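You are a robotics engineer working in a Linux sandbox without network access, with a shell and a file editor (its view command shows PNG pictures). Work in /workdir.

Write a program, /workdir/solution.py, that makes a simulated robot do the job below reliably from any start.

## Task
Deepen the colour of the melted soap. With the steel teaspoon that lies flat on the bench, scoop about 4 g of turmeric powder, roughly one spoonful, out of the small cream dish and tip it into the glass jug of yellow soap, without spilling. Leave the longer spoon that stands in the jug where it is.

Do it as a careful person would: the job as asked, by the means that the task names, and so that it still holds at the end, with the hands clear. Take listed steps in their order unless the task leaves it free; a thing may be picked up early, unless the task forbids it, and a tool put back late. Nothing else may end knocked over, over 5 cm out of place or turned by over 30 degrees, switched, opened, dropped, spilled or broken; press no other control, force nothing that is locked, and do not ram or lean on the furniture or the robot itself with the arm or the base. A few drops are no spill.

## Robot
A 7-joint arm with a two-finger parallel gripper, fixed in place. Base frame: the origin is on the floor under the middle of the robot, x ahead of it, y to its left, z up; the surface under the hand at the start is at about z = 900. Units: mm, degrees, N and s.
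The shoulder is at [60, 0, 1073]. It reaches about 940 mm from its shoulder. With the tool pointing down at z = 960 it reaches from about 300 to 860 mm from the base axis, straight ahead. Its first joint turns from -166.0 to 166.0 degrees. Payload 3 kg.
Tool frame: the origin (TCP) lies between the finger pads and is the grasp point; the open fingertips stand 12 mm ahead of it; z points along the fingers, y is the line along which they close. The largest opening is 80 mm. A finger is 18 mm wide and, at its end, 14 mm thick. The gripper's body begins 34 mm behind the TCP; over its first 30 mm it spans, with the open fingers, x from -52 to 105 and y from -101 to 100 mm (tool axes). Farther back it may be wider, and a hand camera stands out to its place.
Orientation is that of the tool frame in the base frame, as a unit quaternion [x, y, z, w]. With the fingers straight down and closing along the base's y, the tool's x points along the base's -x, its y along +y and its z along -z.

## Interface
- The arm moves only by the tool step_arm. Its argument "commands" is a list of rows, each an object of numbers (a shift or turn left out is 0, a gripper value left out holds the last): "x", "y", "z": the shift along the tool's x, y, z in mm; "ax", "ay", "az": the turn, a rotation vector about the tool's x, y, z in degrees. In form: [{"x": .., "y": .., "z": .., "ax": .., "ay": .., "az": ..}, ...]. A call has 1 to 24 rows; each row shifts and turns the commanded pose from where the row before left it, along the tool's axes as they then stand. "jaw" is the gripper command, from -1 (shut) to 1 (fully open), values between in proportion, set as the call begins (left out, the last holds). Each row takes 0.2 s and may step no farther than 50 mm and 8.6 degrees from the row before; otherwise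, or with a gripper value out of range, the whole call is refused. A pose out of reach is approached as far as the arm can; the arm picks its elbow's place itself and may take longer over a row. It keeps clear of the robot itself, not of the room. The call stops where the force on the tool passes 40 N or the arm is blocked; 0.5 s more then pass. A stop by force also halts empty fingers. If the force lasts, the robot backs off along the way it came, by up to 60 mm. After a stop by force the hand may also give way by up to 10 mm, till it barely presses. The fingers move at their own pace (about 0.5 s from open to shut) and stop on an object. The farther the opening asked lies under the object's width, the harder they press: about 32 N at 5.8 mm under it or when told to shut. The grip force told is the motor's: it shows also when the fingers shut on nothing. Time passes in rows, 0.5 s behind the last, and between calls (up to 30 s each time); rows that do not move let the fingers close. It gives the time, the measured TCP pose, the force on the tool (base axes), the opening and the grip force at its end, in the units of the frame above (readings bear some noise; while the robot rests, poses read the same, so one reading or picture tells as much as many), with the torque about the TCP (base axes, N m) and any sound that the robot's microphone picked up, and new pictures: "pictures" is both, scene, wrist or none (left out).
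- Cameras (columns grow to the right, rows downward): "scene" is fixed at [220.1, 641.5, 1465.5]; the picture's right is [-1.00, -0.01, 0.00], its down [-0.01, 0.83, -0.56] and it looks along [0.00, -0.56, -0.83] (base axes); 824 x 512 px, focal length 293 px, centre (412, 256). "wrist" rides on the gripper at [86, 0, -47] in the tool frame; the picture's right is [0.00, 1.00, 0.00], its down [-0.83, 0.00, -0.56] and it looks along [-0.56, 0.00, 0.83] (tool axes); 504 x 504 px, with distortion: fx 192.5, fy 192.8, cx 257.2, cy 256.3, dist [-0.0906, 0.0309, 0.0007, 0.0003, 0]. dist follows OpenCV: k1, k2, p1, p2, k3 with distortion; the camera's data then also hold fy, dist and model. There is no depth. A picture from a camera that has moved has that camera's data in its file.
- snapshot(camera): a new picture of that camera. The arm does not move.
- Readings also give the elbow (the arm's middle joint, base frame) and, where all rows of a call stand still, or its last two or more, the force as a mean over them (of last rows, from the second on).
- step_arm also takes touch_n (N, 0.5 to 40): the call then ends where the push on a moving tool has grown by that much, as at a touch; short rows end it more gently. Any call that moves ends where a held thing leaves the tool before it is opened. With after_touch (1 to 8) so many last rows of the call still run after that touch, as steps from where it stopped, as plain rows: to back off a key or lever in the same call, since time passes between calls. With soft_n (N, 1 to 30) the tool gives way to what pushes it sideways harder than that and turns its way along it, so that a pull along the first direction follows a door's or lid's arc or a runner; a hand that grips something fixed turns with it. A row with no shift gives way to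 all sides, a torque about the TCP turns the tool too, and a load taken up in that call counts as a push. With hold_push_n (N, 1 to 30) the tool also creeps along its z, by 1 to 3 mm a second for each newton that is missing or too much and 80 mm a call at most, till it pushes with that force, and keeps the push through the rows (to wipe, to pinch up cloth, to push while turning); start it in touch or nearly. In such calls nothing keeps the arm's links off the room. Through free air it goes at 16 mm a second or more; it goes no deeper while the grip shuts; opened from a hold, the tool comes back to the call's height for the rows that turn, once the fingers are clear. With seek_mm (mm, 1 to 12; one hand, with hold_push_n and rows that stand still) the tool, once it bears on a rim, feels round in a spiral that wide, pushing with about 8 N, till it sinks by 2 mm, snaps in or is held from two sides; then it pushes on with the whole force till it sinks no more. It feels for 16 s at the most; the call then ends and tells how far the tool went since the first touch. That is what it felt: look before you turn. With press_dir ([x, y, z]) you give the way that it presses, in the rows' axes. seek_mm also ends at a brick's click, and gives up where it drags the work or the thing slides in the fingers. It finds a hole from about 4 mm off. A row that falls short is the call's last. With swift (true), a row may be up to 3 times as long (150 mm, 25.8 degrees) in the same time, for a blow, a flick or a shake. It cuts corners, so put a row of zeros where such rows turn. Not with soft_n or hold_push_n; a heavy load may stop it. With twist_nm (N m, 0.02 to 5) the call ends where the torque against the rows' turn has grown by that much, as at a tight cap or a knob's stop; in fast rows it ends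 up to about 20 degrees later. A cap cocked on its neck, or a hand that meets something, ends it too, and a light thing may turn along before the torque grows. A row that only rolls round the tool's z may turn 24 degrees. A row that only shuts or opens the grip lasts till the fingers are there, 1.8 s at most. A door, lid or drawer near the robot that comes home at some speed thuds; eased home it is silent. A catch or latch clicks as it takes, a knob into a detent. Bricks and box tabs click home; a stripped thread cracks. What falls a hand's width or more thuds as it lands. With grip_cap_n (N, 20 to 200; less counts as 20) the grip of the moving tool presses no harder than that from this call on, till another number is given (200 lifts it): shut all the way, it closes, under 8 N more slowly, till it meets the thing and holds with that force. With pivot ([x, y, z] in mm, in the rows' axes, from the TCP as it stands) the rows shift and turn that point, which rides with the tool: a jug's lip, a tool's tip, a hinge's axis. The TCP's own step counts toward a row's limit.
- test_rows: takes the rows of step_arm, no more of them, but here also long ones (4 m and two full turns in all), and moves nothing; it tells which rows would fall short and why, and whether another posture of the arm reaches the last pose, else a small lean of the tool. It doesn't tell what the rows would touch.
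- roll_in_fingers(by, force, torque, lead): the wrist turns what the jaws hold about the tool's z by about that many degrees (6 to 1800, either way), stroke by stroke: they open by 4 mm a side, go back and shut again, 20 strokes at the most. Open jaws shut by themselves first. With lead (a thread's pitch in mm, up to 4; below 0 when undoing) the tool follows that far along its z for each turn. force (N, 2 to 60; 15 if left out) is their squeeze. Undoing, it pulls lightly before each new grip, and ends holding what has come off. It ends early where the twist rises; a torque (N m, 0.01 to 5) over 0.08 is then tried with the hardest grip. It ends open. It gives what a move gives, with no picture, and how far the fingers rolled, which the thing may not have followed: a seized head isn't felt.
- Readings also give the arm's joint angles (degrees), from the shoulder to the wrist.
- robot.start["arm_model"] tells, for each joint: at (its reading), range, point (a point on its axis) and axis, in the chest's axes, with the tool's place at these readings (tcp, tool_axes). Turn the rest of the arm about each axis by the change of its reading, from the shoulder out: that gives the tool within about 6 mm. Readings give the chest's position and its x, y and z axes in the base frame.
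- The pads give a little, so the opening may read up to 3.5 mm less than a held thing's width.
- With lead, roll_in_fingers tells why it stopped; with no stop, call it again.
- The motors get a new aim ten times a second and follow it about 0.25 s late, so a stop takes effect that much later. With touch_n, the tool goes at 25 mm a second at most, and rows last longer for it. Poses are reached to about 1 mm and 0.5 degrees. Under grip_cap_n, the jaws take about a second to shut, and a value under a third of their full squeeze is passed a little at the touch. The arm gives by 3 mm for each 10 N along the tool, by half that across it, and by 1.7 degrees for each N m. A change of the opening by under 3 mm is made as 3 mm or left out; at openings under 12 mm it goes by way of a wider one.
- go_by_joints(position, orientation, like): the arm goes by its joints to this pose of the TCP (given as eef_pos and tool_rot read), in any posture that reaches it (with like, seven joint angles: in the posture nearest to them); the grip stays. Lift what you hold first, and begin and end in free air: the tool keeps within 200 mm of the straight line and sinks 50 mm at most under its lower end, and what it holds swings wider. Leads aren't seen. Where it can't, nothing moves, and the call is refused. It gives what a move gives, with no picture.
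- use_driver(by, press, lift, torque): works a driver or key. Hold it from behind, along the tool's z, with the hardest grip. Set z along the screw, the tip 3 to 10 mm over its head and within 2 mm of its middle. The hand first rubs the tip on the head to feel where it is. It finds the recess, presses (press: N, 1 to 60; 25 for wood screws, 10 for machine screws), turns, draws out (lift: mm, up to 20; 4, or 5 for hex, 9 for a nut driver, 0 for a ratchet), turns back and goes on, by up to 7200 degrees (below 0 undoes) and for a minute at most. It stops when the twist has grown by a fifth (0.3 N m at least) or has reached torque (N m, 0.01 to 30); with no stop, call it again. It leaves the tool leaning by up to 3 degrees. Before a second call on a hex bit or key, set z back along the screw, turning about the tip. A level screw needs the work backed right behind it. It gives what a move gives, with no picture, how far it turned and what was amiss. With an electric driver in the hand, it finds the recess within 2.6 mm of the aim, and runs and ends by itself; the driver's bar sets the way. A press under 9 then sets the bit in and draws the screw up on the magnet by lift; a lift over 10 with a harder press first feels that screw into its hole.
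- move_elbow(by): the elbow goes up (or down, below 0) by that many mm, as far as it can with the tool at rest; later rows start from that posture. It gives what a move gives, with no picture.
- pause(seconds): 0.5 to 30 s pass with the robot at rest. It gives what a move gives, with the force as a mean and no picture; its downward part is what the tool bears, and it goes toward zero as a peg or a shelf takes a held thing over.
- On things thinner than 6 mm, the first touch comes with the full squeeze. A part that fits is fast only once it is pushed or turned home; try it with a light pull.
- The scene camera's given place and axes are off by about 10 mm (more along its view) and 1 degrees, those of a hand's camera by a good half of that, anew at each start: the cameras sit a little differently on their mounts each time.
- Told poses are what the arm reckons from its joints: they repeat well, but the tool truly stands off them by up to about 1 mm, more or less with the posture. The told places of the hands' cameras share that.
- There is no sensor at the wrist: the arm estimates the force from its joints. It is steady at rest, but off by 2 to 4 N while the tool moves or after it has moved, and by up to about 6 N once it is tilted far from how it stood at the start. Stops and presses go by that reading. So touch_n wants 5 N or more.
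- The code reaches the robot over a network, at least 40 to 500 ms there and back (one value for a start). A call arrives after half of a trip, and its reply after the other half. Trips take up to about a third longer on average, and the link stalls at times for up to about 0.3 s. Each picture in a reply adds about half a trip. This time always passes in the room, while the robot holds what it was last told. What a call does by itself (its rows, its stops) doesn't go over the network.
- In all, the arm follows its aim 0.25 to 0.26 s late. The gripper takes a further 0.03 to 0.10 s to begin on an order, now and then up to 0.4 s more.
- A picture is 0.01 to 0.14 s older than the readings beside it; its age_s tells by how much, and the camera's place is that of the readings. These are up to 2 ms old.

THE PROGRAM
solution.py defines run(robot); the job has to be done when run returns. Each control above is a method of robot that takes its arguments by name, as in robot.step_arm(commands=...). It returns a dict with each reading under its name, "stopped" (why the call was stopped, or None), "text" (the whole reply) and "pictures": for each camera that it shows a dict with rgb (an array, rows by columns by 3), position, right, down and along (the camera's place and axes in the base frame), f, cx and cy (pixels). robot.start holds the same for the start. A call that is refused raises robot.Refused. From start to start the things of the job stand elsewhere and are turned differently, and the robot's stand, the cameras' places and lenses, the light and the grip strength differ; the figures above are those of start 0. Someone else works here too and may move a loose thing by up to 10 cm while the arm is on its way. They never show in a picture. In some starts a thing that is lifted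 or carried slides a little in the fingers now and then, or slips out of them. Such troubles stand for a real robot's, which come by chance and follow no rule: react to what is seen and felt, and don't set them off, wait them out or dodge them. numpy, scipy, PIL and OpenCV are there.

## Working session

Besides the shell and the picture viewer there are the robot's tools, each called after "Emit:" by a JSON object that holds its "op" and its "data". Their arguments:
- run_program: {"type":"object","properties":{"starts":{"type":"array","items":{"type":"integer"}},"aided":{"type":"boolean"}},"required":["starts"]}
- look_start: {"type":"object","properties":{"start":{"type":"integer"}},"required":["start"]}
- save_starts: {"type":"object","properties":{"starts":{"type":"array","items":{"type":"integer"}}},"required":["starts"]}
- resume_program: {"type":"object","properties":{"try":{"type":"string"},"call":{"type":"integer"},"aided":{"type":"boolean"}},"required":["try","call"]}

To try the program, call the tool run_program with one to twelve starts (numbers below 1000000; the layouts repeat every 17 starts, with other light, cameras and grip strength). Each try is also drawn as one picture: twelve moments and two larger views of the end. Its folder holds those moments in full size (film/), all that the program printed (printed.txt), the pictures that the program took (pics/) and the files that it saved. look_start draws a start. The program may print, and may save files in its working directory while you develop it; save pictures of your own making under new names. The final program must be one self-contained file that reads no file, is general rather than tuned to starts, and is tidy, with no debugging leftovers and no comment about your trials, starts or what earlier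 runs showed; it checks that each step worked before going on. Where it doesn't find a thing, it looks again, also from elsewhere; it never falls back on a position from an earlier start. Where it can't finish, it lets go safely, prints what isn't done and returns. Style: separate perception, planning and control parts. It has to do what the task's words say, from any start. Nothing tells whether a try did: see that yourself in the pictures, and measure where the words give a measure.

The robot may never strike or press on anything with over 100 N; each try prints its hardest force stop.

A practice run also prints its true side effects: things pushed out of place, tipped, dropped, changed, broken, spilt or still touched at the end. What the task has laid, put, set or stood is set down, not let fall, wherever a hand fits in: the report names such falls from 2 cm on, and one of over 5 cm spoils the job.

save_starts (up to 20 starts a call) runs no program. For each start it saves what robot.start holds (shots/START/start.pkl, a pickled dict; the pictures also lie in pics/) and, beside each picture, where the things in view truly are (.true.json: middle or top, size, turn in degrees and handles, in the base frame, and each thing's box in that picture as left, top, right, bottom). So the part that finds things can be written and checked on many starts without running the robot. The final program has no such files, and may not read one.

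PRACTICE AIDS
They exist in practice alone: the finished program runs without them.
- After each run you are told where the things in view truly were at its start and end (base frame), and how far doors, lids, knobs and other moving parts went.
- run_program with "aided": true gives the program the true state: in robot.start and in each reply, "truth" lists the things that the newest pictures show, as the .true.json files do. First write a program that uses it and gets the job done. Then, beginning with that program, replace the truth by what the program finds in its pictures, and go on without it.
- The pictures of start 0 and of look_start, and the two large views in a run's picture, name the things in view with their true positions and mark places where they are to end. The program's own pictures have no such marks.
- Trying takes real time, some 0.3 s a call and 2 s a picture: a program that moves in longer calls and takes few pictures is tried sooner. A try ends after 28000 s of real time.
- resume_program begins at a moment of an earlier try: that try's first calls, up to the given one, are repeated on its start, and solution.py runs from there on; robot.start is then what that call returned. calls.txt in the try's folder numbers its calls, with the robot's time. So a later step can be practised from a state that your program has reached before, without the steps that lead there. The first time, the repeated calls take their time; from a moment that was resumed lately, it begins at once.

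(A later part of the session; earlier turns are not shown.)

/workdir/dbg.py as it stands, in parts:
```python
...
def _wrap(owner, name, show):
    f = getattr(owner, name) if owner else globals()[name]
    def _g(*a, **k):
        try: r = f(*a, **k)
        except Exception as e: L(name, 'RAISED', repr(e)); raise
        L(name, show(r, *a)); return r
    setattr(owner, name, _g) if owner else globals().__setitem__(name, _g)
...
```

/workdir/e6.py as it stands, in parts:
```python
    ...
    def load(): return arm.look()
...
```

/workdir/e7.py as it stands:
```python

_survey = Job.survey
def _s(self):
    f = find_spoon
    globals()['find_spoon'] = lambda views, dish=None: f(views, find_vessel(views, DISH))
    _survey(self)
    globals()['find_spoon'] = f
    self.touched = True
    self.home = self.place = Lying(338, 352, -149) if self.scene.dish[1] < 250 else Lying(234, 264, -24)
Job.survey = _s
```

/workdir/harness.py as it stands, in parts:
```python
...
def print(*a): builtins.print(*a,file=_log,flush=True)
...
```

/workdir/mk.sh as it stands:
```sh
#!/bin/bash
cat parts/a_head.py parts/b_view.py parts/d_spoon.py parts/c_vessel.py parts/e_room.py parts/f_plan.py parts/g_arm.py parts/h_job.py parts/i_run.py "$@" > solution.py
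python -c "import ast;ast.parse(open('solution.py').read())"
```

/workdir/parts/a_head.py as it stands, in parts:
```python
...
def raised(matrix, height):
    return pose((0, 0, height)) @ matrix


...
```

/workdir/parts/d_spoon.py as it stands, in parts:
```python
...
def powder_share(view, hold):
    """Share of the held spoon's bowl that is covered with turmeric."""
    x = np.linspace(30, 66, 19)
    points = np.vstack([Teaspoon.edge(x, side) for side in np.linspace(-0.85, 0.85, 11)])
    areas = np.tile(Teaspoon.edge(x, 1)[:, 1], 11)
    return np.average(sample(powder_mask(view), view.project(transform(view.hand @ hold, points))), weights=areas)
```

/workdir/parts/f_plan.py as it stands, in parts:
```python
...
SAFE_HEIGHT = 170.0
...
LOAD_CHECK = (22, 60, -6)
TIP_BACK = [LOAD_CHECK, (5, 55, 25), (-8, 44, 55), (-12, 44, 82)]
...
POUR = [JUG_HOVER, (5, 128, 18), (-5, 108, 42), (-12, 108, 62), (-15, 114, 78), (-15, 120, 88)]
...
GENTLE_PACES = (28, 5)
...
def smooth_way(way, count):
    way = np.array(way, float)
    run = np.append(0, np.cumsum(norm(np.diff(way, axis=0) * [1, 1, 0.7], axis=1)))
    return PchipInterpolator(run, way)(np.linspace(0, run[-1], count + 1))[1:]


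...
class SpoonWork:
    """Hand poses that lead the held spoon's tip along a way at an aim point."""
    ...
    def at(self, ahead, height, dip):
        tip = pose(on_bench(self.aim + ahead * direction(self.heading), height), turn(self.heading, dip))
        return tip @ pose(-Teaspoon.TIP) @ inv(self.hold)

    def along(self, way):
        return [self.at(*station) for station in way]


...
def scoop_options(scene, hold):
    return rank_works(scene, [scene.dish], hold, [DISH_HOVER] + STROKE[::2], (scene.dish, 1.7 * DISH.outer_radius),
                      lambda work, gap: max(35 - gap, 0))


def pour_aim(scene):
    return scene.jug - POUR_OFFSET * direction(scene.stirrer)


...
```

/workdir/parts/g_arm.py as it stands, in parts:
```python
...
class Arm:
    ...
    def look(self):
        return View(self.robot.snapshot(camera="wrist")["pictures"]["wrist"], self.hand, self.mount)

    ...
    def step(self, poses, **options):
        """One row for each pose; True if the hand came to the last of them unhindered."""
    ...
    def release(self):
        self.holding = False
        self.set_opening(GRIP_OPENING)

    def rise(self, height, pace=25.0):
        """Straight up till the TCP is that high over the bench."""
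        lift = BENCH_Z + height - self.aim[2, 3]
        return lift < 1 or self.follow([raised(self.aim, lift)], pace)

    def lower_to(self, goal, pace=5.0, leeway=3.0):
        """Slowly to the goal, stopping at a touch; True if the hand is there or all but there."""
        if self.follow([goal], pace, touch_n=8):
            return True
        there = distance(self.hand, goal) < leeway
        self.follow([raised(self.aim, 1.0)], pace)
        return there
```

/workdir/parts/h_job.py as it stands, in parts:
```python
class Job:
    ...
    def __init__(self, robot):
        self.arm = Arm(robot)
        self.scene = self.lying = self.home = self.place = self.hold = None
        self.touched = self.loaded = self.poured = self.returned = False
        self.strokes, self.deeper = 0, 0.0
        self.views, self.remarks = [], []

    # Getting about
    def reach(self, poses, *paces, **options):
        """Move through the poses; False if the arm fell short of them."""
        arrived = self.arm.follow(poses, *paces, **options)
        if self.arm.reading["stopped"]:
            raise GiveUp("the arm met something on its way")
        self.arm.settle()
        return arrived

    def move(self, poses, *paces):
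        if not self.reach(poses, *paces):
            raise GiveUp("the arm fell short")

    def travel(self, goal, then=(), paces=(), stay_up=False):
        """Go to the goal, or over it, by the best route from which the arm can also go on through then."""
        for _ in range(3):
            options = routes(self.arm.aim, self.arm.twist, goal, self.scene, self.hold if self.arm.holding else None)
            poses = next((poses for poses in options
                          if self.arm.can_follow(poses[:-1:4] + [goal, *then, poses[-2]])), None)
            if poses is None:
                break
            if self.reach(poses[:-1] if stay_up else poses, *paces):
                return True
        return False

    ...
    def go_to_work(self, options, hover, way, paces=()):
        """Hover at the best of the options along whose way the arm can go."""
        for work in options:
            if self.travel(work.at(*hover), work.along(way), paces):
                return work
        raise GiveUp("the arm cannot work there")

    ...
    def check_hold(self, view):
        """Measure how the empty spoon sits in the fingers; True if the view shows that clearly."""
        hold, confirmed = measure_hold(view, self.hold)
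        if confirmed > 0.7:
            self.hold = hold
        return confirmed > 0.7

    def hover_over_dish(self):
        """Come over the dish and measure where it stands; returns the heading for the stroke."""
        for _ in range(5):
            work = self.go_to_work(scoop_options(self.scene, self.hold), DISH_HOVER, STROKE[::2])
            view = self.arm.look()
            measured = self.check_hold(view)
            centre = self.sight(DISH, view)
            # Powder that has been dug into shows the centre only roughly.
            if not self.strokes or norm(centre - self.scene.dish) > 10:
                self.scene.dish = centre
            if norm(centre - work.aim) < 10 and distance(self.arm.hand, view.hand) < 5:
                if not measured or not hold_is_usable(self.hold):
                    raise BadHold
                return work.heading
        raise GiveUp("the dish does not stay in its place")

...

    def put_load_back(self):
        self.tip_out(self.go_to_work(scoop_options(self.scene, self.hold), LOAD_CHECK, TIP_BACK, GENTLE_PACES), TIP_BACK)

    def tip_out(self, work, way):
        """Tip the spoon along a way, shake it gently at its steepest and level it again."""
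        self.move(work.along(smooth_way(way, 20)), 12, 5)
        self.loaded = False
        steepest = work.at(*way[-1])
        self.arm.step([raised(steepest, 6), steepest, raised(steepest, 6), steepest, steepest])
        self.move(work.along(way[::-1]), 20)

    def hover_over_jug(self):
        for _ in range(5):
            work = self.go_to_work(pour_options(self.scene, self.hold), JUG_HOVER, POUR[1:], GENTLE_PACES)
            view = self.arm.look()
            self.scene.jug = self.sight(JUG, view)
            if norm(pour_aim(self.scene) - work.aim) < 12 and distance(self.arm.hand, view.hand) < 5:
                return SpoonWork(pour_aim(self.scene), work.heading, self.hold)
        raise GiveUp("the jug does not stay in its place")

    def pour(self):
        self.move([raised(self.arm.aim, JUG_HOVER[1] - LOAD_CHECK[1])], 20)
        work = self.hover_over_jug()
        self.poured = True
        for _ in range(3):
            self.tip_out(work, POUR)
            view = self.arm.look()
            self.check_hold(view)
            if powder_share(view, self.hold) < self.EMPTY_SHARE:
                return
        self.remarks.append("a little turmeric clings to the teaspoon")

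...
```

```bash
cd /workdir && grep -v NOGO runs/031*/log.txt | cut -c1-330 | tail -50; grep -n NOGO runs/031*/log.txt | sed -n '1,12p' | cut -c1-500; grep -c NOGO runs/031*/log.txt
```

```text
  look 16 search ('teasp', [423.0, 228.0, 907.0], -42.0, 0) ('small', [599.0, 216.0, 916.0], 22.0, 0)
search [423.1 228.2 317.5  -2.4  -0.   -0. ]
spoon_is_home False
   step t217.7 n1 [ 432.5  221.2 1120. ] err [-0.2 -0.2  0.3] o 23.9 F [-3.2, 1.9, 0.2]   
   step t220.1 n5 [ 405.8  244.1 1070. ] err [-0.3 -0.1  0.7] o 23.9 F [-1.6, 1.8, 2.8]   
  look 17 approachspoon ('teasp', [423.0, 228.0, 907.0], -42.0, 0) ('small', [599.0, 216.0, 916.0], 22.0, 0)
   step t226.9 n7 [405.7 243.8 944.9] err [ 0.2 -0.1  0.2] o 23.9 F [0.2, 1.5, 1.4]   
  look 18 approachspoon ('teasp', [423.0, 228.0, 907.0], -42.0, 0) ('small', [599.0, 216.0, 916.0], 22.0, 0)
approach_spoon True [422.8 228.1 317.7  -2.7] mount [ -3.   -5.  -13.4   0.5   0.2  -0.2]
   step t230.9 n9 [405.5 243.9 914.9] err [ 0.5 -0.   0.1] o 23.9 F [-2.1, -1.3, 0.4]   
   step t232.2 n1 [405.5 243.9 914.9] err [0.5 0.1 0.1] o 6.4 F [-2.0, -1.2, 0.4]   
grip True 6.4
   step t234.1 n5 [405.5 243.9 949.9] err [ 0.6  0.2 -0.2] o 6.4 F [-3.7, 0.9, 1.0] in [21.2  0.4 12.4]  
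pick_up None
   step t238.0 n12 [536.3 169.1 979.9] err [-0.2 -0.6  0.3] o 6.2 F [-1.4, 0.5, -0.8] in [20.4 -1.  14.8]  
go_to_work twist 375 of [375, 365, 355, 345, 135, 335]
  look 19 hoveroverdish ('teasp', [554.0, 183.0, 969.0], 37.0, 5) ('small', [599.0, 216.0, 916.0], 22.0, 0)
measure_hold tip [-0.7  1.5 -6.8] ypr [ 0.4  4.  -1.6] q0.97
sight [599.4 216.7]
   step t241.4 n9 [ 546.2  175.5 1017.4] err [-0.   0.3 -0.7] o 6.2 F [-1.3, 0.8, 1.9] in [21.  -1.1 14.8]  
  look 20 stroke ('teasp', [551.0, 181.0, 992.0], 37.0, 55) ('small', [599.0, 216.0, 916.0], 22.0, 0)
follow_slide same
   step t247.9 n24 [545.3 174.8 942. ] err [-0.3 -0.1 -0.1] o 6.2 F [0.5, 1.5, -0.7] in [19.  -0.5 14.7]  
   step t249.9 n4 [543.  173.1 955.4] err [-0.7  0.2 -0.7] o 6.2 F [-3.4, 0.2, -0.5] in [19.5 -0.4 15.2]  
  look 21 stroke ('teasp', [561.0, 188.0, 948.0], 36.0, 7) ('small', [599.0, 216.0, 916.0], 22.0, 0)
powder_share 0.69
   step t256.8 n20 [ 584.1  203.9 1037.1] err [-0.7 -0.8  0.1] o 6.2 F [0.9, 4.4, 2.9] in [20.2 -0.9 14.2]  
   step t257.9 n5 [ 584.1  203.9 1037.1] err [-0.5 -0.3 -0. ] o 6.2 F [-1.9, 2.7, 1.2] in [19.9 -0.6 14.5]  
   step t261.9 n14 [543.  173.1 955.4] err [-0.3 -0.1  0.7] o 6.2 F [-1.3, -0.5, 1.2] in [19.6 -0.9 14.5]  
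   step t264.1 n4 [530.1 180.3 980.1] err [-0.5 -1.   0.2] o 6.2 F [0.0, 3.2, -0.3] in [19.8 -0.1 14.4]  
go_to_work twist 365 of [365, 375, 355, 345, 335, 135]
  look 22 hoveroverdish ('teasp', [550.0, 190.0, 972.0], 27.0, 4) ('small', [599.0, 216.0, 916.0], 22.0, 0)
measure_hold tip [-1.4  0.4 -5.3] ypr [-0.1  3.1 -1.4] q0.99
sight [600.4 218. ]
   step t267.9 n9 [ 540.2  185.9 1016.7] err [-0.3  0.6 -0.8] o 6.2 F [-2.1, 1.4, -0.1] in [20.1 -0.5 14.3]  
  look 23 stroke ('teasp', [545.0, 190.0, 992.0], 27.0, 56) ('small', [599.0, 216.0, 916.0], 22.0, 0)
follow_slide same
   step t274.5 n24 [539.5 185.5 942.1] err [-0.3 -1.   0.1] o 6.2 F [-0.3, -0.5, 1.1] in [19.5  0.3 14.6]  
   step t276.3 n4 [536.9 184.2 955.5] err [-0.1 -0.3  0.5] o 6.2 F [-1.8, 1.2, 0.6] in [19.  -0.5 14.7]  
  look 24 stroke ('teasp', [557.0, 195.0, 949.0], 27.0, 6) ('small', [599.0, 216.0, 916.0], 22.0, 0)
powder_share 1.00
   SHORT t281.9 n20 [ 582.2  207.2 1036.3] err [-3.9 -2.2  0.1] o 6.2 F [-2.6, 2.6, 3.0] in [20.2 -0.7 14.3]  bow: [354.1, 130.7, 1128.1] joints allow a turn about the tool's z of: [320.0, -10.0] chest position: [-0.1, -0.1, 1073.0] chest axes: [[1.0, -0.0001, 0.0], [0.0001, 1.0, -0.0001], [0.0, 0.0001, 1.0]]
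scoop RAISED GiveUp('the arm fell short')
go_to_work RAISED GiveUp('the arm cannot work there')
put_load_back RAISED GiveUp('the arm cannot work there')
lay_down RAISED GiveUp("the hand cannot get at the teaspoon's place")
   SHORT t509.6 n15 [578.3 205.  975.7] err [ 0.  -0.8 21.9] o 6.2 F [-0.7, 2.6, 1.9] in [19.6 -1.4 13.7] stopped in row 12: the force on the tool changed by as much as was asked; the commanded pose now lies on the row's line, as far along as the tool got [1.0, 0.0, 0.0], [0.0, 1.0, 0.0], [0.0, 0.0, 1.0]] stopped in row 12: the 
   step t511.1 n3 [578.3 204.2 998.6] err [ 0.9  0.2 -0.3] o 6.2 F [-2.7, 3.2, 1.3] in [19.4 -1.2 13.6]  
   step t512.4 n1 [578.3 204.2 998.6] err [ 0.9  0.2 -0.1] o 24.2 F [-2.8, 3.2, 1.4]   
   SHORT t514.3 n7 [ 578.3  204.2 1120. ] err [ -1.6  -1.  -73.9] o 24.2 F [-1.0, 3.4, 3.3]    short by 25.0 mm and 0.0 degrees) joints allow a turn about the tool's z of: [320.0, -10.0] chest position: [-0.1, -0.1, 1073.0] chest axes: [[1.0, -0.0001, 0.0], [0.0001, 1.0, 0.0], [0.0, 0.0, 1.0]]
22:   NOGO 12 twist 376->366 would fall short: row 11 (row 11: the arm is stretched; short by 5.0 mm and 3.0 degrees; another posture of the arm reaches the last pose)
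23:   NOGO 12 twist 376->366 would fall short: row 11 (row 11: the arm is stretched; short by 5.0 mm and 3.0 degrees; another posture of the arm reaches the last pose)
24:   NOGO 12 twist 376->366 would fall short: row 11 (row 11: the arm is stretched; short by 5.0 mm and 3.0 degrees; another posture of the arm reaches the last pose)
25:   NOGO 12 twist 376->366 would fall short: row 11 (row 11: the arm is stretched; short by 5.0 mm and 3.0 degrees; another posture of the arm reaches the last pose)
26:   NOGO 12 twist 376->366 would fall short: row 11 (row 11: the arm is stretched; short by 5.0 mm and 3.0 degrees; another posture of the arm reaches the last pose)
27:   NOGO 12 twist 376->366 would fall short: row 11 (row 11: the arm is stretched; short by 5.0 mm and 3.0 degrees; another posture of the arm reaches the last pose)
28:   NOGO 12 twist 376->366 would fall short: row 11 (row 11: the arm is stretched; short by 5.0 mm and 3.0 degrees; another posture of the arm reaches the last pose)
29:   NOGO 12 twist 376->366 would fall short: row 11 (row 11: the arm is stretched; short by 5.0 mm and 3.0 degrees; another posture of the arm reaches the last pose)
30:   NOGO 12 twist 376->366 would fall short: row 11 (row 11: the arm is stretched; short by 5.0 mm and 3.0 degrees; another posture of the arm reaches the last pose)
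31:   NOGO 12 twist 376->366 would fall short: row 11 (row 11: the arm is stretched; short by 5.0 mm and 3.0 degrees; another posture of the arm reaches the last pose)
32:   NOGO 12 twist 376->366 would fall short: row 11 (row 11: the arm is stretched; short by 5.0 mm and 3.0 degrees; another posture of the arm reaches the last pose)
33:   NOGO 12 twist 376->366 would fall short: row 11 (row 11: the arm is stretched; short by 5.0 mm and 3.0 degrees; another posture of the arm reaches the last pose)
528
```

```bash
cd /workdir && grep -n NOGO runs/031*/log.txt | cut -d' ' -f5- | cut -c1-260 | sed -E 's/[0-9]+\.[0-9]/N/g; s/->[0-9]+//' | sort | uniq -c | sort -rn | head -20; python - <<'E'
import pickle,glob
for f in sorted(glob.glob('runs/031*/snap2[0-4]*.pkl')):
    r,s=pickle.load(open(f,'rb'))
    print(f,r['joint angles'],r['elbow'])
import numpy as np
st=pickle.load(open(glob.glob('shots/*/start.pkl')[0],'rb'))
print(st['arm_model'])
print(r['text'])
E
```

```text
    180 10 twist 364 would fall short: row 1 (row 1: joint 3 at its end (1 is at the shoulder); short by N mm and N degrees; another posture of the arm reaches the last pose)
    153 12 twist 364 would fall short: row 1 (row 1: joint 3 at its end (1 is at the shoulder); short by N mm and N degrees; another posture of the arm reaches the last pose)
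     37 12 twist 364 would fall short: row 1, 2 (row 1: joint 3 at its end (1 is at the shoulder); short by N mm and N degrees; another posture of the arm reaches the last pose)
     31 10 twist 364 would fall short: row 1, 2 (row 1: joint 3 at its end (1 is at the shoulder); short by N mm and N degrees; another posture of the arm reaches the last pose)
     29 10 twist 364 would fall short: row 1, 2, 3 (row 1: joint 3 at its end (1 is at the shoulder); short by N mm and N degrees; another posture of the arm reaches the last pose)
     27 12 twist 364 would fall short: row 1, 2, 3 (row 1: joint 3 at its end (1 is at the shoulder); short by N mm and N degrees; another posture of the arm reaches the last pose)
     21 12 twist 364 would fall short: row 1, 2, 3, 4 (row 1: joint 3 at its end (1 is at the shoulder); short by N mm and N degrees; another posture of the arm reaches the last pose)
     20 12 twist 364 would fall short: row 1, 11 (row 1: joint 3 at its end (1 is at the shoulder); short by N mm and N degrees; another posture of the arm reaches the last pose)
     16 12 twist 376 would fall short: row 11 (row 11: the arm is stretched; short by N mm and N degrees; another posture of the arm reaches the last pose)
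      8 12 twist 364 would fall short: row 1, 2, 11 (row 1: joint 3 at its end (1 is at the shoulder); short by N mm and N degrees; another posture of the arm reaches the last pose)
      2 12 twist 364 would fall short: row 1, 2, 3, 11 (row 1: joint 3 at its end (1 is at the shoulder); short by N mm and N degrees; another posture of the arm reaches the last pose)
      1 12 twist 364 would fall short: row 1, 7, 8, 9, 10, 11, 12 (row 1: joint 3 at its end (1 is at the shoulder); short by N mm and N degrees; another posture of the arm reaches the last pose)
      1 12 twist 364 would fall short: row 1, 6, 7, 8, 9, 10, 11, 12 (row 1: joint 3 at its end (1 is at the shoulder); short by N mm and N degrees; another posture of the arm reaches the last pose)
      1 12 twist 364 would fall short: row 1, 4, 6, 7, 8, 9, 10, 11, 12 (row 1: joint 3 at its end (1 is at the shoulder); short by N mm and N degrees; another posture of the arm reaches the last pose)
      1 12 twist 364 would fall short: row 1, 2, 3, 4, 5 (row 1: joint 3 at its end (1 is at the shoulder); short by N mm and N degrees; another posture of the arm reaches the last pose)
runs/031_start212/snap20_stroke.pkl [-27.7, 41.4, 66.1, 92.8, -31.9, 110.6, -169.8] [301.9, -42.0, 1288.1]
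runs/031_start212/snap21_stroke.pkl [-75.1, 33.7, 87.7, 142.8, -56.7, 25.8, -160.0] [185.1, -150.9, 1333.8]
runs/031_start212/snap22_hoveroverdish.pkl [-104.0, 10.0, 123.1, 145.3, -10.7, 24.8, -179.1] [123.9, -26.9, 1392.2]
runs/031_start212/snap23_stroke.pkl [-117.0, -33.2, 129.0, 92.9, 15.1, 105.6, -199.7] [215.0, 164.1, 1309.1]
runs/031_start212/snap24_stroke.pkl [-99.4, 3.4, 120.0, 147.7, 3.3, 13.5, -189.7] [134.0, 9.9, 1391.1]
{'at': [52.06, -17.54, 42.94, 119.16, 12.27, 74.18, 90.16], 'range': [[-164.0, 164.0], [-99.0, 99.0], [-164.0, 164.0], [6.0, 174.0], [-164.0, 164.0], [-33.0, 179.0], [-209.0, 119.0]], 'point': [[60.0, 0.0, 0.0], [60.0, 0.0, 0.0], [1.4, -75.1, 301.3], [-7.5, 4.9, 319.5], [-26.7, 396.2, 292.7], [-26.7, 396.2, 292.7], [-27.0, 484.3, 185.7]], 'axis': [[0.0, 0.0, 1.0], [-0.7886, 0.6149, 0.0], [-0.1853, -0.2377, 0.9535], [-0.9767, -0.062, -0.2053], [-0.004, 0.9623, -0.2719], [-1.0, -0.0044, -0.0008], [0.0008, 0.0007, -1.0]], 'slides': [False, False, False, False, False, False, False], 'tcp': [-26.9, 484.4, 85.7], 'tool_axes': [[-1.0, -0.0016, -0.0008], [-0.0016, 1.0, 0.0007], [0.0008, 0.0007, -1.0]]}
t: 276.3
eef_pos: [536.8, 183.9, 956.0]
tool_rot: [0.957, 0.229, 0.173, -0.054]
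force: [-1.8, 1.2, 0.6]
ft_torque: [-0.24, -0.05, 0.08]
opening: 6.2
finger_force: 36.0
joint angles: [-99.4, 3.4, 120.0, 147.7, 3.3, 13.5, -189.7]
elbow: [134.0, 9.9, 1391.1]
joints allow a turn about the tool's z of: [310.0, -70.0]
chest position: [-0.1, -0.1, 1073.0]
chest axes: [[1.0, 0.0, 0.0], [0.0, 1.0, 0.0], [0.0, 0.0, 1.0]]
```

```bash
cd /workdir && cat > t33.py <<'E'
import pickle,glob,sys,numpy as np
for d in sorted(sum([glob.glob(f'runs/{n}_start*') for n in sys.argv[1:]],[])):
    J=[]
    for f in sorted(glob.glob(d+'/snap*.pkl')):
        r,s=pickle.load(open(f,'rb')); J.append(r['joint angles'])
    if J:
        J=np.array(J); print(d[5:],'L%d'%(int(d.split('start')[1])%17),'j3',' '.join('%.0f'%a for a in J[:,2]))
E
python t33.py 021 022 023 024 025 026 027 029 031 | cut -c1-200
```

```text
023_start100 L15 j3 1 19 37 25 21 22 18 -4 18 18
023_start121 L2 j3 -29 -9 12 -6 13 11 13 15 11 17 14 -23 -44 -17 -6
023_start123 L4 j3 -19 1 20 11 9 11 12 18 19 16 -21 -56 -54 -47 -44 -20 86 116 114 104 116
023_start129 L10 j3 -14 5 24 14 27 26 24 19 14 3
023_start139 L3 j3 -25 -5 15 6 21 15 9 -27 17 6
023_start146 L10 j3 -24 -4 16 7 22 22 20 15 11 -1
023_start153 L0 j3 -26 -6 14 5 12 12 20 16 20 20 8 9 11 11 13 0 -14 8 22
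023_start159 L6 j3 -25 -5 6 -2 6 0 2 2 4 4 -28 3 -3
023_start43 L9 j3 -33 -19 2 -13 -2 -3 -4 -2 -2 -3 -22 -38 -24 -23
023_start45 L11 j3 19 35 51 41 42 39 41 38 38 38 38 48 49 46 49 46 43 12 52 34
023_start47 L13 j3 0 18 36 25 30 -74 -22 85 118 117 104 140 141 113 101
023_start49 L15 j3 -5 13 31 20 13 15 14 -9 15 14
024_start205 L1 j3 -11 8 27 10 -9 -10 -6 -7 -8 -8 -8 -26 -20
024_start206 L2 j3 -22 -2 18 8 23 21 -20 -39 -14 -4 -2 22 27
024_start207 L3 j3 -4 15 33 22 36 36 30 29 33 31 27 -13 33 25 26 32 33
024_start208 L4 j3 6 23 40 29 25 26 20 12 16 2 1 24 29
024_start210 L6 j3 -37 -16 4 -12 -3 -6 -4 -4 -4 -1 0 2 -1 -28 2 -9 -8 13 14 15 28 24
024_start211 L7 j3 6 23 41 29 26 28 44 11 47 48 18 43 38 38 42 36
024_start216 L12 j3 -21 -2 18 9 6 8 16 -6 16 2 2 7 5
024_start217 L13 j3 -17 2 22 6 12 -72 -35 -46 -72 -61 -59 -58 -55 -33 -16 -41 -53 -53 -78 -64 -64 -53 -95 -78 -96 -76 -95 -76 -66 -51
025_start205 L1 j3 -11 8 27 10 -9 -10 -6 -6 -8
025_start216 L12 j3 -21 -2 18 9 5 7 16 -5 17 14 20 11 5 -1 -2 24 43 -6 -22 -39
026_start205 L1 j3 -11 8 27 10 -9 -10 -2 -3 -7 -6 -4 -18 -51 -11 9 8
027_start204 L0 j3 -11 8 26 16 28 25 27 28 26 29 27 6 -11 11 10 10 10 26 7 8 8 24 4 4 4 21 1 1 1 18 -2 -2 -2 13
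027_start209 L5 j3 -11 8 26 16 25 18 24 47 20 22 44 17 20 43 14
027_start212 L8 j3 1 19 36 25 21 22 -8 -8 102 119 136 147 101 140 139 133 79 99 78
027_start213 L9 j3 -26 -6 14 6 10 11 -9 -27 -11 -16 -35 -20 -24 -23 -20 -13 -24 -22 -20 -12 -12 -30 -28 -56 -36
027_start214 L10 j3 -21 -2 18 9 24 24 22 18 13 15 10 7 9 4 2
027_start215 L11 j3 -12 7 26 15 14 15 16 13 13 13 43 40 67 52 46 42 71 53 47 42 23 72 57 50 22 62 -10 24 20 -11 24 20 18 17 25 21 19 18 25 23 22 20 26 26 24 12 15 12 10 21 19 18 28 26 23 20 30 27 25 1
027_start218 L14 j3 -6 12 30 20 22 22 21 24 23 -0
027_start219 L15 j3 -1 17 35 24 19 21 17 -6 19 7 6 5 19 14 7 6 6 16 12 5 5 4 13 8 0 0 0 8 2 2 2 9
029_start216 L12 j3 -14 5 24 14 16 17 20 -1 20 17 -4 17 2 5 11 12
031_start212 L8 j3 120 136 137 130 104 91 133 137 131 140 134 141 138 133 140 132 136 138 127 96 66 88 123 129 120
```

```bash
cd /workdir && cp -r parts parts_bak4 && python - <<'E'
p='parts/h_job.py'; s=open(p).read()
s=s.replace('''        """Tip the spoon along a way, shake it gently at its steepest and level it again."""
        self.move(work.along(smooth_way(way, 20)), 12, 5)
        self.loaded = False
        steepest = work.at(*way[-1])
        self.arm.step([raised(steepest, 6), steepest, raised(steepest, 6), steepest, steepest])
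        self.move(work.along(way[::-1]), 20)
''','''        """Tip the spoon along a way as far as the arm can, shake it gently there and level it again."""
        self.reach(work.along(smooth_way(way, 20)), 12, 5)
        self.loaded = False
        steepest = self.arm.aim.copy()
        self.arm.step([raised(steepest, 6), steepest, raised(steepest, 6), steepest, steepest])
        self.move(work.along(way[-2::-1]), 20)
''')
s=s.replace('''        self.returned = False
        self.arm.release()
        for misses''','''        self.returned = False
        self.arm.release()
        self.arm.untwist()
        for misses''')
open(p,'w').write(s)
p='parts/g_arm.py'; s=open(p).read()
s=s.replace('''    def lower_to(self''','''    def untwist(self):
        """High over the bench, undo a turn of the upper arm that has built up, since it shortens the reach."""
        joints = list(self.reading["joint angles"])
        if abs(joints[2]) > 75 and self.rise(SAFE_HEIGHT + 80):
            joints[0], joints[2] = joints[0] + joints[2], 0.0
            with suppress(self.robot.Refused):
                self.reading = self.robot.go_by_joints(position=self.reading["eef_pos"],
                                                       orientation=self.reading["tool_rot"], like=joints)
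                self.aim = self.hand

    def lower_to(self''')
open(p,'w').write(s)
E
cat >> dbg.py <<'E'
_wrap(Arm, 'untwist', lambda r, s: f"{s.reading['joint angles']} {s.reading['text'][-150:] if 'go_by' in s.reading['text'] else ''}")
E
./mk.sh dbg.py e7.py
```

```text
(no output)
```

Emit:
{"op": "resume_program", "data": {"try": "027_start212", "call": 29, "aided": true}}

```text
start 212: the program ran to its end; ended at 247 s after 90 calls; force stops 0; side effects: none; picture: runs/032_start212/film.png
truly, at the start (base frame, mm): teaspoon middle [338.0, 352.0, 907.0], turned -149.0 degrees; small dish middle [599.0, 216.0, 916.0], turned 22.0 degrees; glass measuring jug middle [671.0, -69.0, 954.0], turned 106.0 degrees; kitchen scale tare button middle [574.0, 330.0, 919.0], slid to -0.0 (shut 0.0, open 2.0); stirring spoon middle [701.0, -51.0, 965.0], turned 168.0 degrees
truly, at the end (base frame, mm): teaspoon middle [339.0, 352.0, 907.0], turned -149.0 degrees; small dish middle [635.0, 243.0, 916.0], turned 25.0 degrees; glass measuring jug middle [671.0, -69.0, 954.0], turned 106.0 degrees; kitchen scale tare button middle [574.0, 330.0, 919.0], slid to -0.0 (shut 0.0, open 2.0); kitchen scale middle [660.0, 385.0, 909.0], turned -90.0 degrees
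truly, parts that move: kitchen scale tare button slides from 0 (shut) to 2 (open) mm: -0 at the start, -0 to -0 on the way, -0 at the end; microwave time dial turns from 0 (shut) to 330 (open) degrees: 0 at the start, 0 to 0 on the way, 0 at the end; microwave start button slides from 0 (shut) to 2 (open) mm: -0 at the start, -0 to -0 on the way, -0 at the end; microwave stop button slides from 0 (shut) to 2 (open) mm: -0 at the start, -0 to -0 on the way, -0 at the end
```

```bash
cd /workdir && python rep.py 032; cat runs/032*/printed.txt; grep -E "look|untw|SHORT|sight" runs/032*/log.txt | cut -c1-200
```

```text
212(L8) agr0.96 st357 A+-0 g6.2 tw375 put_lo tw375 [-9.7 0.5 -57.4] [-0.5 37.2 -1.2] q0.82 tw375 [-14.2 0.3 -56.6] [-0.2 34.1 -4.7] q0.99 scoop RAISED BadHold() [-26.6 -1.3 -68.3] [-0.1 44. -2.2] q0.79 touch err [-0. -0.3 2.7] lay search spoon_ A+-1 g6.2 tw135 [-1.3 -0.5 -4.5] [-0.2 2.6 -0.2] q0.99 p0.62 tw135 [-1.4 -0.7 -3.9] [-0.3 2.2 -0.1] q0.98 SLID [-3.5 -0.7 -7.9] ypr [-0.3 4.7 -0.1] p0.87 tw245 [-7.6 -2. -15.6] [-0.4 13.7 -2.7] q0.70 p0.00 [-6.6 -1.2 -12.2] [-0.3 7.5 1.6] q0.87 touch err [0.8 0.5 0.2] lay search spoon_
  look 0 lookfrom ('teasp', [556.0, 185.0, 932.0], 37.0, 16) ('small', [599.0, 216.0, 916.0], 22.0, 0)
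  look 1 lookfrom ('teasp', [556.0, 185.0, 932.0], 37.0, 16) ('small', [599.0, 216.0, 916.0], 22.0, 0)
  look 2 lookfrom ('teasp', [556.0, 185.0, 932.0], 37.0, 16) ('small', [599.0, 216.0, 916.0], 22.0, 0)
  look 3 lookfrom ('teasp', [556.0, 185.0, 932.0], 37.0, 16) ('small', [599.0, 216.0, 916.0], 22.0, 0)
untwist [62.4, -7.6, 2.5, 116.4, -15.2, 71.8, -85.4] 
  look 4 approachspoon ('teasp', [556.0, 185.0, 933.0], 36.0, 16) ('small', [599.0, 216.0, 916.0], 22.0, 0)
  look 5 approachspoon ('teasp', [556.0, 185.0, 933.0], 36.0, 16) ('small', [599.0, 216.0, 916.0], 22.0, 0)
  look 6 hoveroverdish ('teasp', [554.0, 184.0, 950.0], 37.0, 36) ('small', [635.0, 243.0, 916.0], 25.0, 0)
sight [635.6 242.3]
  look 7 hoveroverdish ('teasp', [592.0, 207.0, 964.0], 38.0, 3) ('small', [635.0, 243.0, 916.0], 25.0, 0)
sight [633. 242.]
  look 8 laydown ('teasp', [340.0, 354.0, 937.0], -148.0, 9) ('small', [635.0, 243.0, 916.0], 25.0, 0)
   SHORT t141.5 n9 [363.3 366.  916.5] err [-0.  -0.3  2.7] o 6.2 F [-2.2, 3.6, 4.7] in [ 9.2  0.8 28.9] stopped in row 9: the force on the tool changed by as much as was asked; the commanded pose now
  look 9 search ('teasp', [337.0, 350.0, 907.0], -150.0, 0) ('small', [635.0, 243.0, 916.0], 25.0, 0)
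untwist [90.2, 39.2, -64.0, 80.4, 27.6, 137.9, -6.0] 
  look 10 approachspoon ('teasp', [337.0, 350.0, 907.0], -150.0, 0) ('small', [635.0, 243.0, 916.0], 25.0, 0)
  look 11 approachspoon ('teasp', [337.0, 350.0, 907.0], -150.0, 0) ('small', [635.0, 243.0, 916.0], 25.0, 0)
  look 12 hoveroverdish ('teasp', [686.0, 221.0, 971.0], 158.0, 4) ('small', [635.0, 243.0, 916.0], 25.0, 0)
sight [633.5 243. ]
  look 13 stroke ('teasp', [689.0, 220.0, 994.0], 158.0, 56) ('small', [635.0, 243.0, 916.0], 25.0, 0)
  look 14 stroke ('teasp', [678.0, 225.0, 949.0], 158.0, 6) ('small', [635.0, 243.0, 916.0], 25.0, 0)
  look 15 hoveroverdish ('teasp', [685.0, 223.0, 971.0], 158.0, 3) ('small', [635.0, 243.0, 916.0], 25.0, 0)
sight [631.6 243.4]
  look 16 stroke ('teasp', [692.0, 219.0, 996.0], 158.0, 58) ('small', [635.0, 243.0, 916.0], 25.0, 0)
  look 17 stroke ('teasp', [678.0, 225.0, 949.0], 158.0, 6) ('small', [635.0, 243.0, 916.0], 25.0, 0)
  look 18 hoveroverjug ('teasp', [665.0, 0.0, 1044.0], -120.0, 4) ('small', [635.0, 243.0, 916.0], 25.0, 0)
sight [664.5 -50.6]
  look 19 pour ('teasp', [666.0, 1.0, 1044.0], -120.0, 4) ('small', [635.0, 243.0, 916.0], 25.0, 0)
  look 20 laydown ('teasp', [340.0, 354.0, 934.0], -149.0, 4) ('small', [635.0, 243.0, 916.0], 25.0, 0)
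   SHORT t239.2 n8 [354.2 360.7 916.3] err [0.8 0.5 0.2] o 6.0 F [-0.1, 2.3, 3.4] in [15.1  0.8 15.4] stopped in row 8: the force on the tool changed by as much as was asked; the commanded pose now li
  look 21 search ('teasp', [339.0, 352.0, 907.0], -149.0, 0) ('small', [635.0, 243.0, 916.0], 25.0, 0)
```

View /workdir/runs/032_start212/film.png

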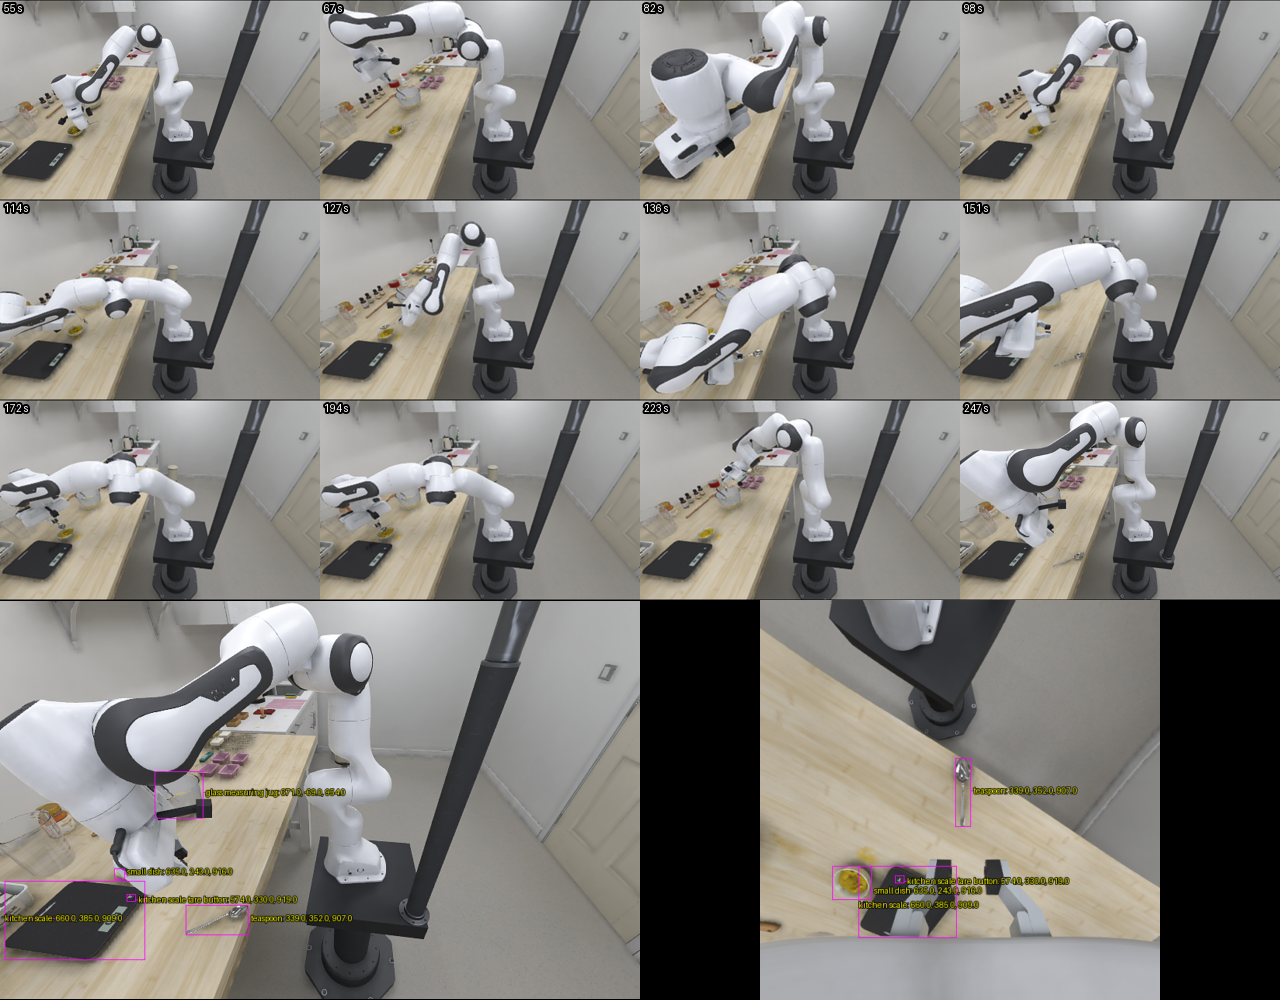

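```bash
cd /workdir && sed -n '/look 4 /,/look 8 /p' runs/032*/log.txt | cut -c1-220; echo; sed -n '/look 4 /,/look 8 /p' runs/031*/log.txt | cut -c1-220
```

```text
  look 4 approachspoon ('teasp', [556.0, 185.0, 933.0], 36.0, 16) ('small', [599.0, 216.0, 916.0], 22.0, 0)
   step t98.0 n6 [536.3 169.9 971.7] err [ 0.2  0.2 -0.8] o 23.9 F [-2.9, -0.1, 2.4]   
  look 5 approachspoon ('teasp', [556.0, 185.0, 933.0], 36.0, 16) ('small', [599.0, 216.0, 916.0], 22.0, 0)
approach_spoon True [556.8 185.5  36.4  -0. ] mount [ -3.   -4.5 -13.3   0.5   0.2  -0.2]
   step t102.3 n8 [539.9 173.  943.9] err [-0.3  0.8  0. ] o 23.9 F [-1.1, 1.2, 2.3]   
   step t103.6 n1 [539.9 173.  943.9] err [-0.3  0.6  0. ] o 6.2 F [-1.1, 1.1, 2.2]   
grip True 6.2
   step t105.5 n5 [539.9 173.  978.9] err [-0.1  0.4 -0.1] o 6.2 F [-0.2, 0.1, 0.0] in [21.6 -0.6  8.5]  
pick_up None
   step t108.7 n9 [541.6 172.9 951.8] err [-0.   0.1  0.3] o 6.2 F [-1.2, 0.5, 2.7] in [21.3 -0.2  9.2]  
go_to_work twist 375 of [375, 365, 355, 345, 335, 135]
   step t113.8 n20 [ 579.8  201.4 1036.8] err [-0.9 -1.  -0.2] o 6.9 F [-1.7, 3.4, 2.2] in [20.7 -0.7 29.4]  
   step t114.9 n5 [ 579.3  200.8 1036.7] err [-0.3 -0.   0.1] o 6.9 F [-1.7, 3.4, 2.2] in [20.9 -1.4 29.3]  
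   step t118.5 n13 [541.6 172.9 951.8] err [-0.6  0.2  1.3] o 6.9 F [-0.8, 1.6, 0.4] in [20.1 -0.4 29.2]  
put_load_back None
   step t120.7 n4 [535.7 168.5 976.6] err [-0.4  0.5  1. ] o 6.9 F [-1.1, 1.2, 1.3] in [18.4 -0.8 31.6]  
go_to_work twist 375 of [375, 365, 355, 345, 335, 135]
  look 6 hoveroverdish ('teasp', [554.0, 184.0, 950.0], 37.0, 36) ('small', [635.0, 243.0, 916.0], 25.0, 0)
measure_hold tip [ -9.7   0.5 -57.4] ypr [-0.5 37.2 -1.2] q0.82
sight [635.6 242.3]
   step t125.9 n9 [565.7 186.6 974. ] err [ 0.4 -0.2 -0.7] o 6.7 F [0.9, 0.3, 0.7] in [15.2 -0.1 30.8]  
go_to_work twist 375 of [375, 335, 345, 325, 365, 355]
  look 7 hoveroverdish ('teasp', [592.0, 207.0, 964.0], 38.0, 3) ('small', [635.0, 243.0, 916.0], 25.0, 0)
measure_hold tip [-14.2   0.3 -56.6] ypr [-0.2 34.1 -4.7] q0.99
sight [633. 242.]
scoop RAISED BadHold()
   step t132.0 n14 [396.9 233.6 948.2] err [-0.4  0.2  2.6] o 6.4 F [-1.6, 1.9, 2.8] in [11.5 -0.1 30.3]  
   step t135.7 n14 [363.3 368.4 948.2] err [-0.2  0.3  1.5] o 6.2 F [-1.5, 1.6, 2.1] in [ 9.9  1.1 29.3]  
  look 8 laydown ('teasp', [340.0, 354.0, 937.0], -148.0, 9) ('small', [635.0, 243.0, 916.0], 25.0, 0)

  look 4 approachspoon ('teasp', [556.0, 185.0, 933.0], 36.0, 16) ('small', [599.0, 216.0, 916.0], 22.0, 0)
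   step t90.8 n6 [536.6 170.1 971.8] err [ 0.   0.8 -0.3] o 23.9 F [-2.2, 0.5, 2.5]   
  look 5 approachspoon ('teasp', [556.0, 185.0, 933.0], 36.0, 16) ('small', [599.0, 216.0, 916.0], 22.0, 0)
approach_spoon True [556.8 185.3  36.2  -0.1] mount [ -3.1  -4.4 -13.4   0.5   0.2  -0.2]
   step t94.9 n8 [539.8 172.9 943.9] err [-0.3 -0.4 -0.3] o 23.9 F [-2.5, -0.1, 1.8]   
   step t96.2 n1 [539.8 172.9 943.9] err [-0.2 -0.4 -0.2] o 6.2 F [-2.4, 0.0, 1.7]   
grip True 6.2
   step t98.1 n5 [539.8 172.9 978.9] err [-0.4 -0.4 -0.6] o 6.4 F [-2.3, 0.5, 1.2] in [22.4 -0.7 19.9]  
pick_up None
   NOGO 12 twist 376->366 would fall short: row 11 (row 11: the arm is stretched; short by 5.0 mm and 3.0 degrees; another posture of the arm reaches the last pose)
   NOGO 12 twist 376->366 would fall short: row 11 (row 11: the arm is stretched; short by 5.0 mm and 3.0 degrees; another posture of the arm reaches the last pose)
   NOGO 12 twist 376->366 would fall short: row 11 (row 11: the arm is stretched; short by 5.0 mm and 3.0 degrees; another posture of the arm reaches the last pose)
   NOGO 12 twist 376->366 would fall short: row 11 (row 11: the arm is stretched; short by 5.0 mm and 3.0 degrees; another posture of the arm reaches the last pose)
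   NOGO 12 twist 376->366 would fall short: row 11 (row 11: the arm is stretched; short by 5.0 mm and 3.0 degrees; another posture of the arm reaches the last pose)
   NOGO 12 twist 376->366 would fall short: row 11 (row 11: the arm is stretched; short by 5.0 mm and 3.0 degrees; another posture of the arm reaches the last pose)
   NOGO 12 twist 376->366 would fall short: row 11 (row 11: the arm is stretched; short by 5.0 mm and 3.0 degrees; another posture of the arm reaches the last pose)
   NOGO 12 twist 376->366 would fall short: row 11 (row 11: the arm is stretched; short by 5.0 mm and 3.0 degrees; another posture of the arm reaches the last pose)
   NOGO 12 twist 376->366 would fall short: row 11 (row 11: the arm is stretched; short by 5.0 mm and 3.0 degrees; another posture of the arm reaches the last pose)
   NOGO 12 twist 376->366 would fall short: row 11 (row 11: the arm is stretched; short by 5.0 mm and 3.0 degrees; another posture of the arm reaches the last pose)
   NOGO 12 twist 376->366 would fall short: row 11 (row 11: the arm is stretched; short by 5.0 mm and 3.0 degrees; another posture of the arm reaches the last pose)
   NOGO 12 twist 376->366 would fall short: row 11 (row 11: the arm is stretched; short by 5.0 mm and 3.0 degrees; another posture of the arm reaches the last pose)
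   NOGO 12 twist 376->366 would fall short: row 11 (row 11: the arm is stretched; short by 5.0 mm and 3.0 degrees; another posture of the arm reaches the last pose)
   NOGO 12 twist 376->366 would fall short: row 11 (row 11: the arm is stretched; short by 5.0 mm and 3.0 degrees; another posture of the arm reaches the last pose)
   NOGO 12 twist 376->366 would fall short: row 11 (row 11: the arm is stretched; short by 5.0 mm and 3.0 degrees; another posture of the arm reaches the last pose)
   NOGO 12 twist 376->366 would fall short: row 11 (row 11: the arm is stretched; short by 5.0 mm and 3.0 degrees; another posture of the arm reaches the last pose)
   step t108.1 n9 [541.7 172.6 951.8] err [-0.4  0.4  0.1] o 6.4 F [-0.6, -0.1, 2.3] in [22.3 -0.5 20.7]  
go_to_work twist 375 of [365, 375, 355, 345, 335, 145]
   step t115.0 n20 [ 579.9  201.1 1036.8] err [-1.5 -1.3  0.3] o 6.4 F [-1.9, 4.5, 1.5] in [22.6 -1.  20. ]  
   step t116.1 n5 [ 579.9  201.1 1036.8] err [-1.4 -0.8  0.1] o 6.4 F [-0.3, 4.4, 2.2] in [22.5 -1.6 19.7]  
   step t119.8 n14 [541.7 172.6 951.8] err [-1.6 -0.8 -0.4] o 6.4 F [-1.3, 0.6, 1.3] in [22.3  0.3 19.3]  
put_load_back None
   step t122.0 n4 [528.6 179.8 976.6] err [-0.4 -1.1  0.6] o 6.4 F [-0.6, 1.1, 3.0] in [22.3 -0.6 19.3]  
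go_to_work twist 365 of [365, 375, 355, 345, 335, 145]
  look 6 hoveroverdish ('teasp', [551.0, 191.0, 962.0], 27.0, 10) ('small', [599.0, 216.0, 916.0], 22.0, 0)
measure_hold tip [  1.7   0.7 -19.8] ypr [-0.2 14.1 -2. ] q0.97
sight [599.  216.2]
scoop RAISED BadHold()
   step t127.0 n14 [416.1 256.  946.9] err [ 0.4  0.3 -0.5] o 6.4 F [-0.9, 1.0, 2.2] in [22.6  0.5 19.8]  
   step t130.7 n14 [361.7 367.5 946.9] err [-0.8  0.3 -0.6] o 6.4 F [-1.1, 1.1, 1.1] in [22.7  0.5 19.4]  
  look 7 laydown ('teasp', [336.0, 353.0, 939.0], -149.0, 6) ('small', [599.0, 216.0, 916.0], 22.0, 0)
measure_hold tip [  0.5  -1.6 -22. ] ypr [-0.5 16.2  2.1] q0.75
   step t136.1 n8 [362.2 365.6 917.1] err [0.2 0.1 0.5] o 6.4 F [-1.8, 3.3, 3.1] in [21.9  0.4 21.3]  
   step t137.4 n1 [362.2 365.6 917.1] err [0.2 0.  0.5] o 23.5 F [-2.2, 3.1, 2.0]   
   step t139.7 n7 [ 362.2  365.6 1020. ] err [-0.3 -0.2  0.7] o 23.5 F [-0.4, 1.1, 2.6]   
lay_down None
   step t141.9 n6 [ 362.2  365.6 1120. ] err [ 0.1  0.  -0.1] o 23.5 F [-2.3, 1.6, 2.9]   
  look 8 search ('teasp', [337.0, 351.0, 907.0], -148.0, 0) ('small', [599.0, 216.0, 916.0], 22.0, 0)
```

```bash
cd /workdir && python - <<'E'
p='parts/h_job.py'; s=open(p).read()
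old=s[s.index("    def put_load_back(self):"):s.index("    def hover_over_jug(self):")]
new='''    def put_load_back(self):
        work = self.go_to_work(scoop_options(self.scene, self.hold), LOAD_CHECK, TIP_BACK, GENTLE_PACES)
        self.tip_out(work, TIP_BACK)

    def tip_out(self, work, way):
        """Tip the spoon along a way, shake it gently and level it well clear; returns the share still covered."""
        self.reach(work.along(smooth_way(way, 20)), 12, 5)
        self.loaded = False
        steepest = self.arm.aim.copy()
        self.arm.step([raised(steepest, 6), steepest, raised(steepest, 6), steepest, steepest])
        self.reach(work.along([(ahead, max(height, 100), dip) for ahead, height, dip in way[-2::-1]]), 20)
        view = self.arm.look()
        self.check_hold(view)
        return powder_share(view, self.hold)

'''
s=s.replace(old,new)
old=s[s.index("        for _ in range(3):\n            self.tip_out(work, POUR)"):s.index('        self.remarks.append("a little')]
s=s.replace(old,'''        for _ in range(3):
            if self.tip_out(SpoonWork(work.aim, work.heading, self.hold), POUR) < self.EMPTY_SHARE:
                return
''')
s=s.replace('''                return SpoonWork(pour_aim(self.scene), work.heading, self.hold)
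''','''                return work.heading
''')
s=s.replace('''        work = self.hover_over_jug()
''','''        heading = self.hover_over_jug()
''').replace("SpoonWork(work.aim, work.heading, self.hold), POUR)","SpoonWork(pour_aim(self.scene), heading, self.hold), POUR)")
s=s.replace('''    def hover_over_jug(self):
''','''    def hover_over_jug(self):
        """Come over the jug and measure where it stands; returns the heading for the tipping."""
''')
open(p,'w').write(s)
E
sed -n '/def put_load_back/,/# Putting/p' parts/h_job.py; ./mk.sh dbg.py
```

```text
    def put_load_back(self):
        work = self.go_to_work(scoop_options(self.scene, self.hold), LOAD_CHECK, TIP_BACK, GENTLE_PACES)
        self.tip_out(work, TIP_BACK)

    def tip_out(self, work, way):
        """Tip the spoon along a way, shake it gently and level it well clear; returns the share still covered."""
        self.reach(work.along(smooth_way(way, 20)), 12, 5)
        self.loaded = False
        steepest = self.arm.aim.copy()
        self.arm.step([raised(steepest, 6), steepest, raised(steepest, 6), steepest, steepest])
        self.reach(work.along([(ahead, max(height, 100), dip) for ahead, height, dip in way[-2::-1]]), 20)
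        view = self.arm.look()
        self.check_hold(view)
        return powder_share(view, self.hold)

    def hover_over_jug(self):
        """Come over the jug and measure where it stands; returns the heading for the tipping."""
        for _ in range(5):
            work = self.go_to_work(pour_options(self.scene, self.hold), JUG_HOVER, POUR[1:], GENTLE_PACES)
            view = self.arm.look()
            self.scene.jug = self.sight(JUG, view)
            if norm(pour_aim(self.scene) - work.aim) < 12 and distance(self.arm.hand, view.hand) < 5:
                return work.heading
        raise GiveUp("the jug does not stay in its place")

    def pour(self):
        self.move([raised(self.arm.aim, JUG_HOVER[1] - LOAD_CHECK[1])], 20)
        heading = self.hover_over_jug()
        self.poured = True
        for _ in range(3):
            if self.tip_out(SpoonWork(pour_aim(self.scene), heading, self.hold), POUR) < self.EMPTY_SHARE:
                return
        self.remarks.append("a little turmeric clings to the teaspoon")

    # Putting the teaspoon back
```

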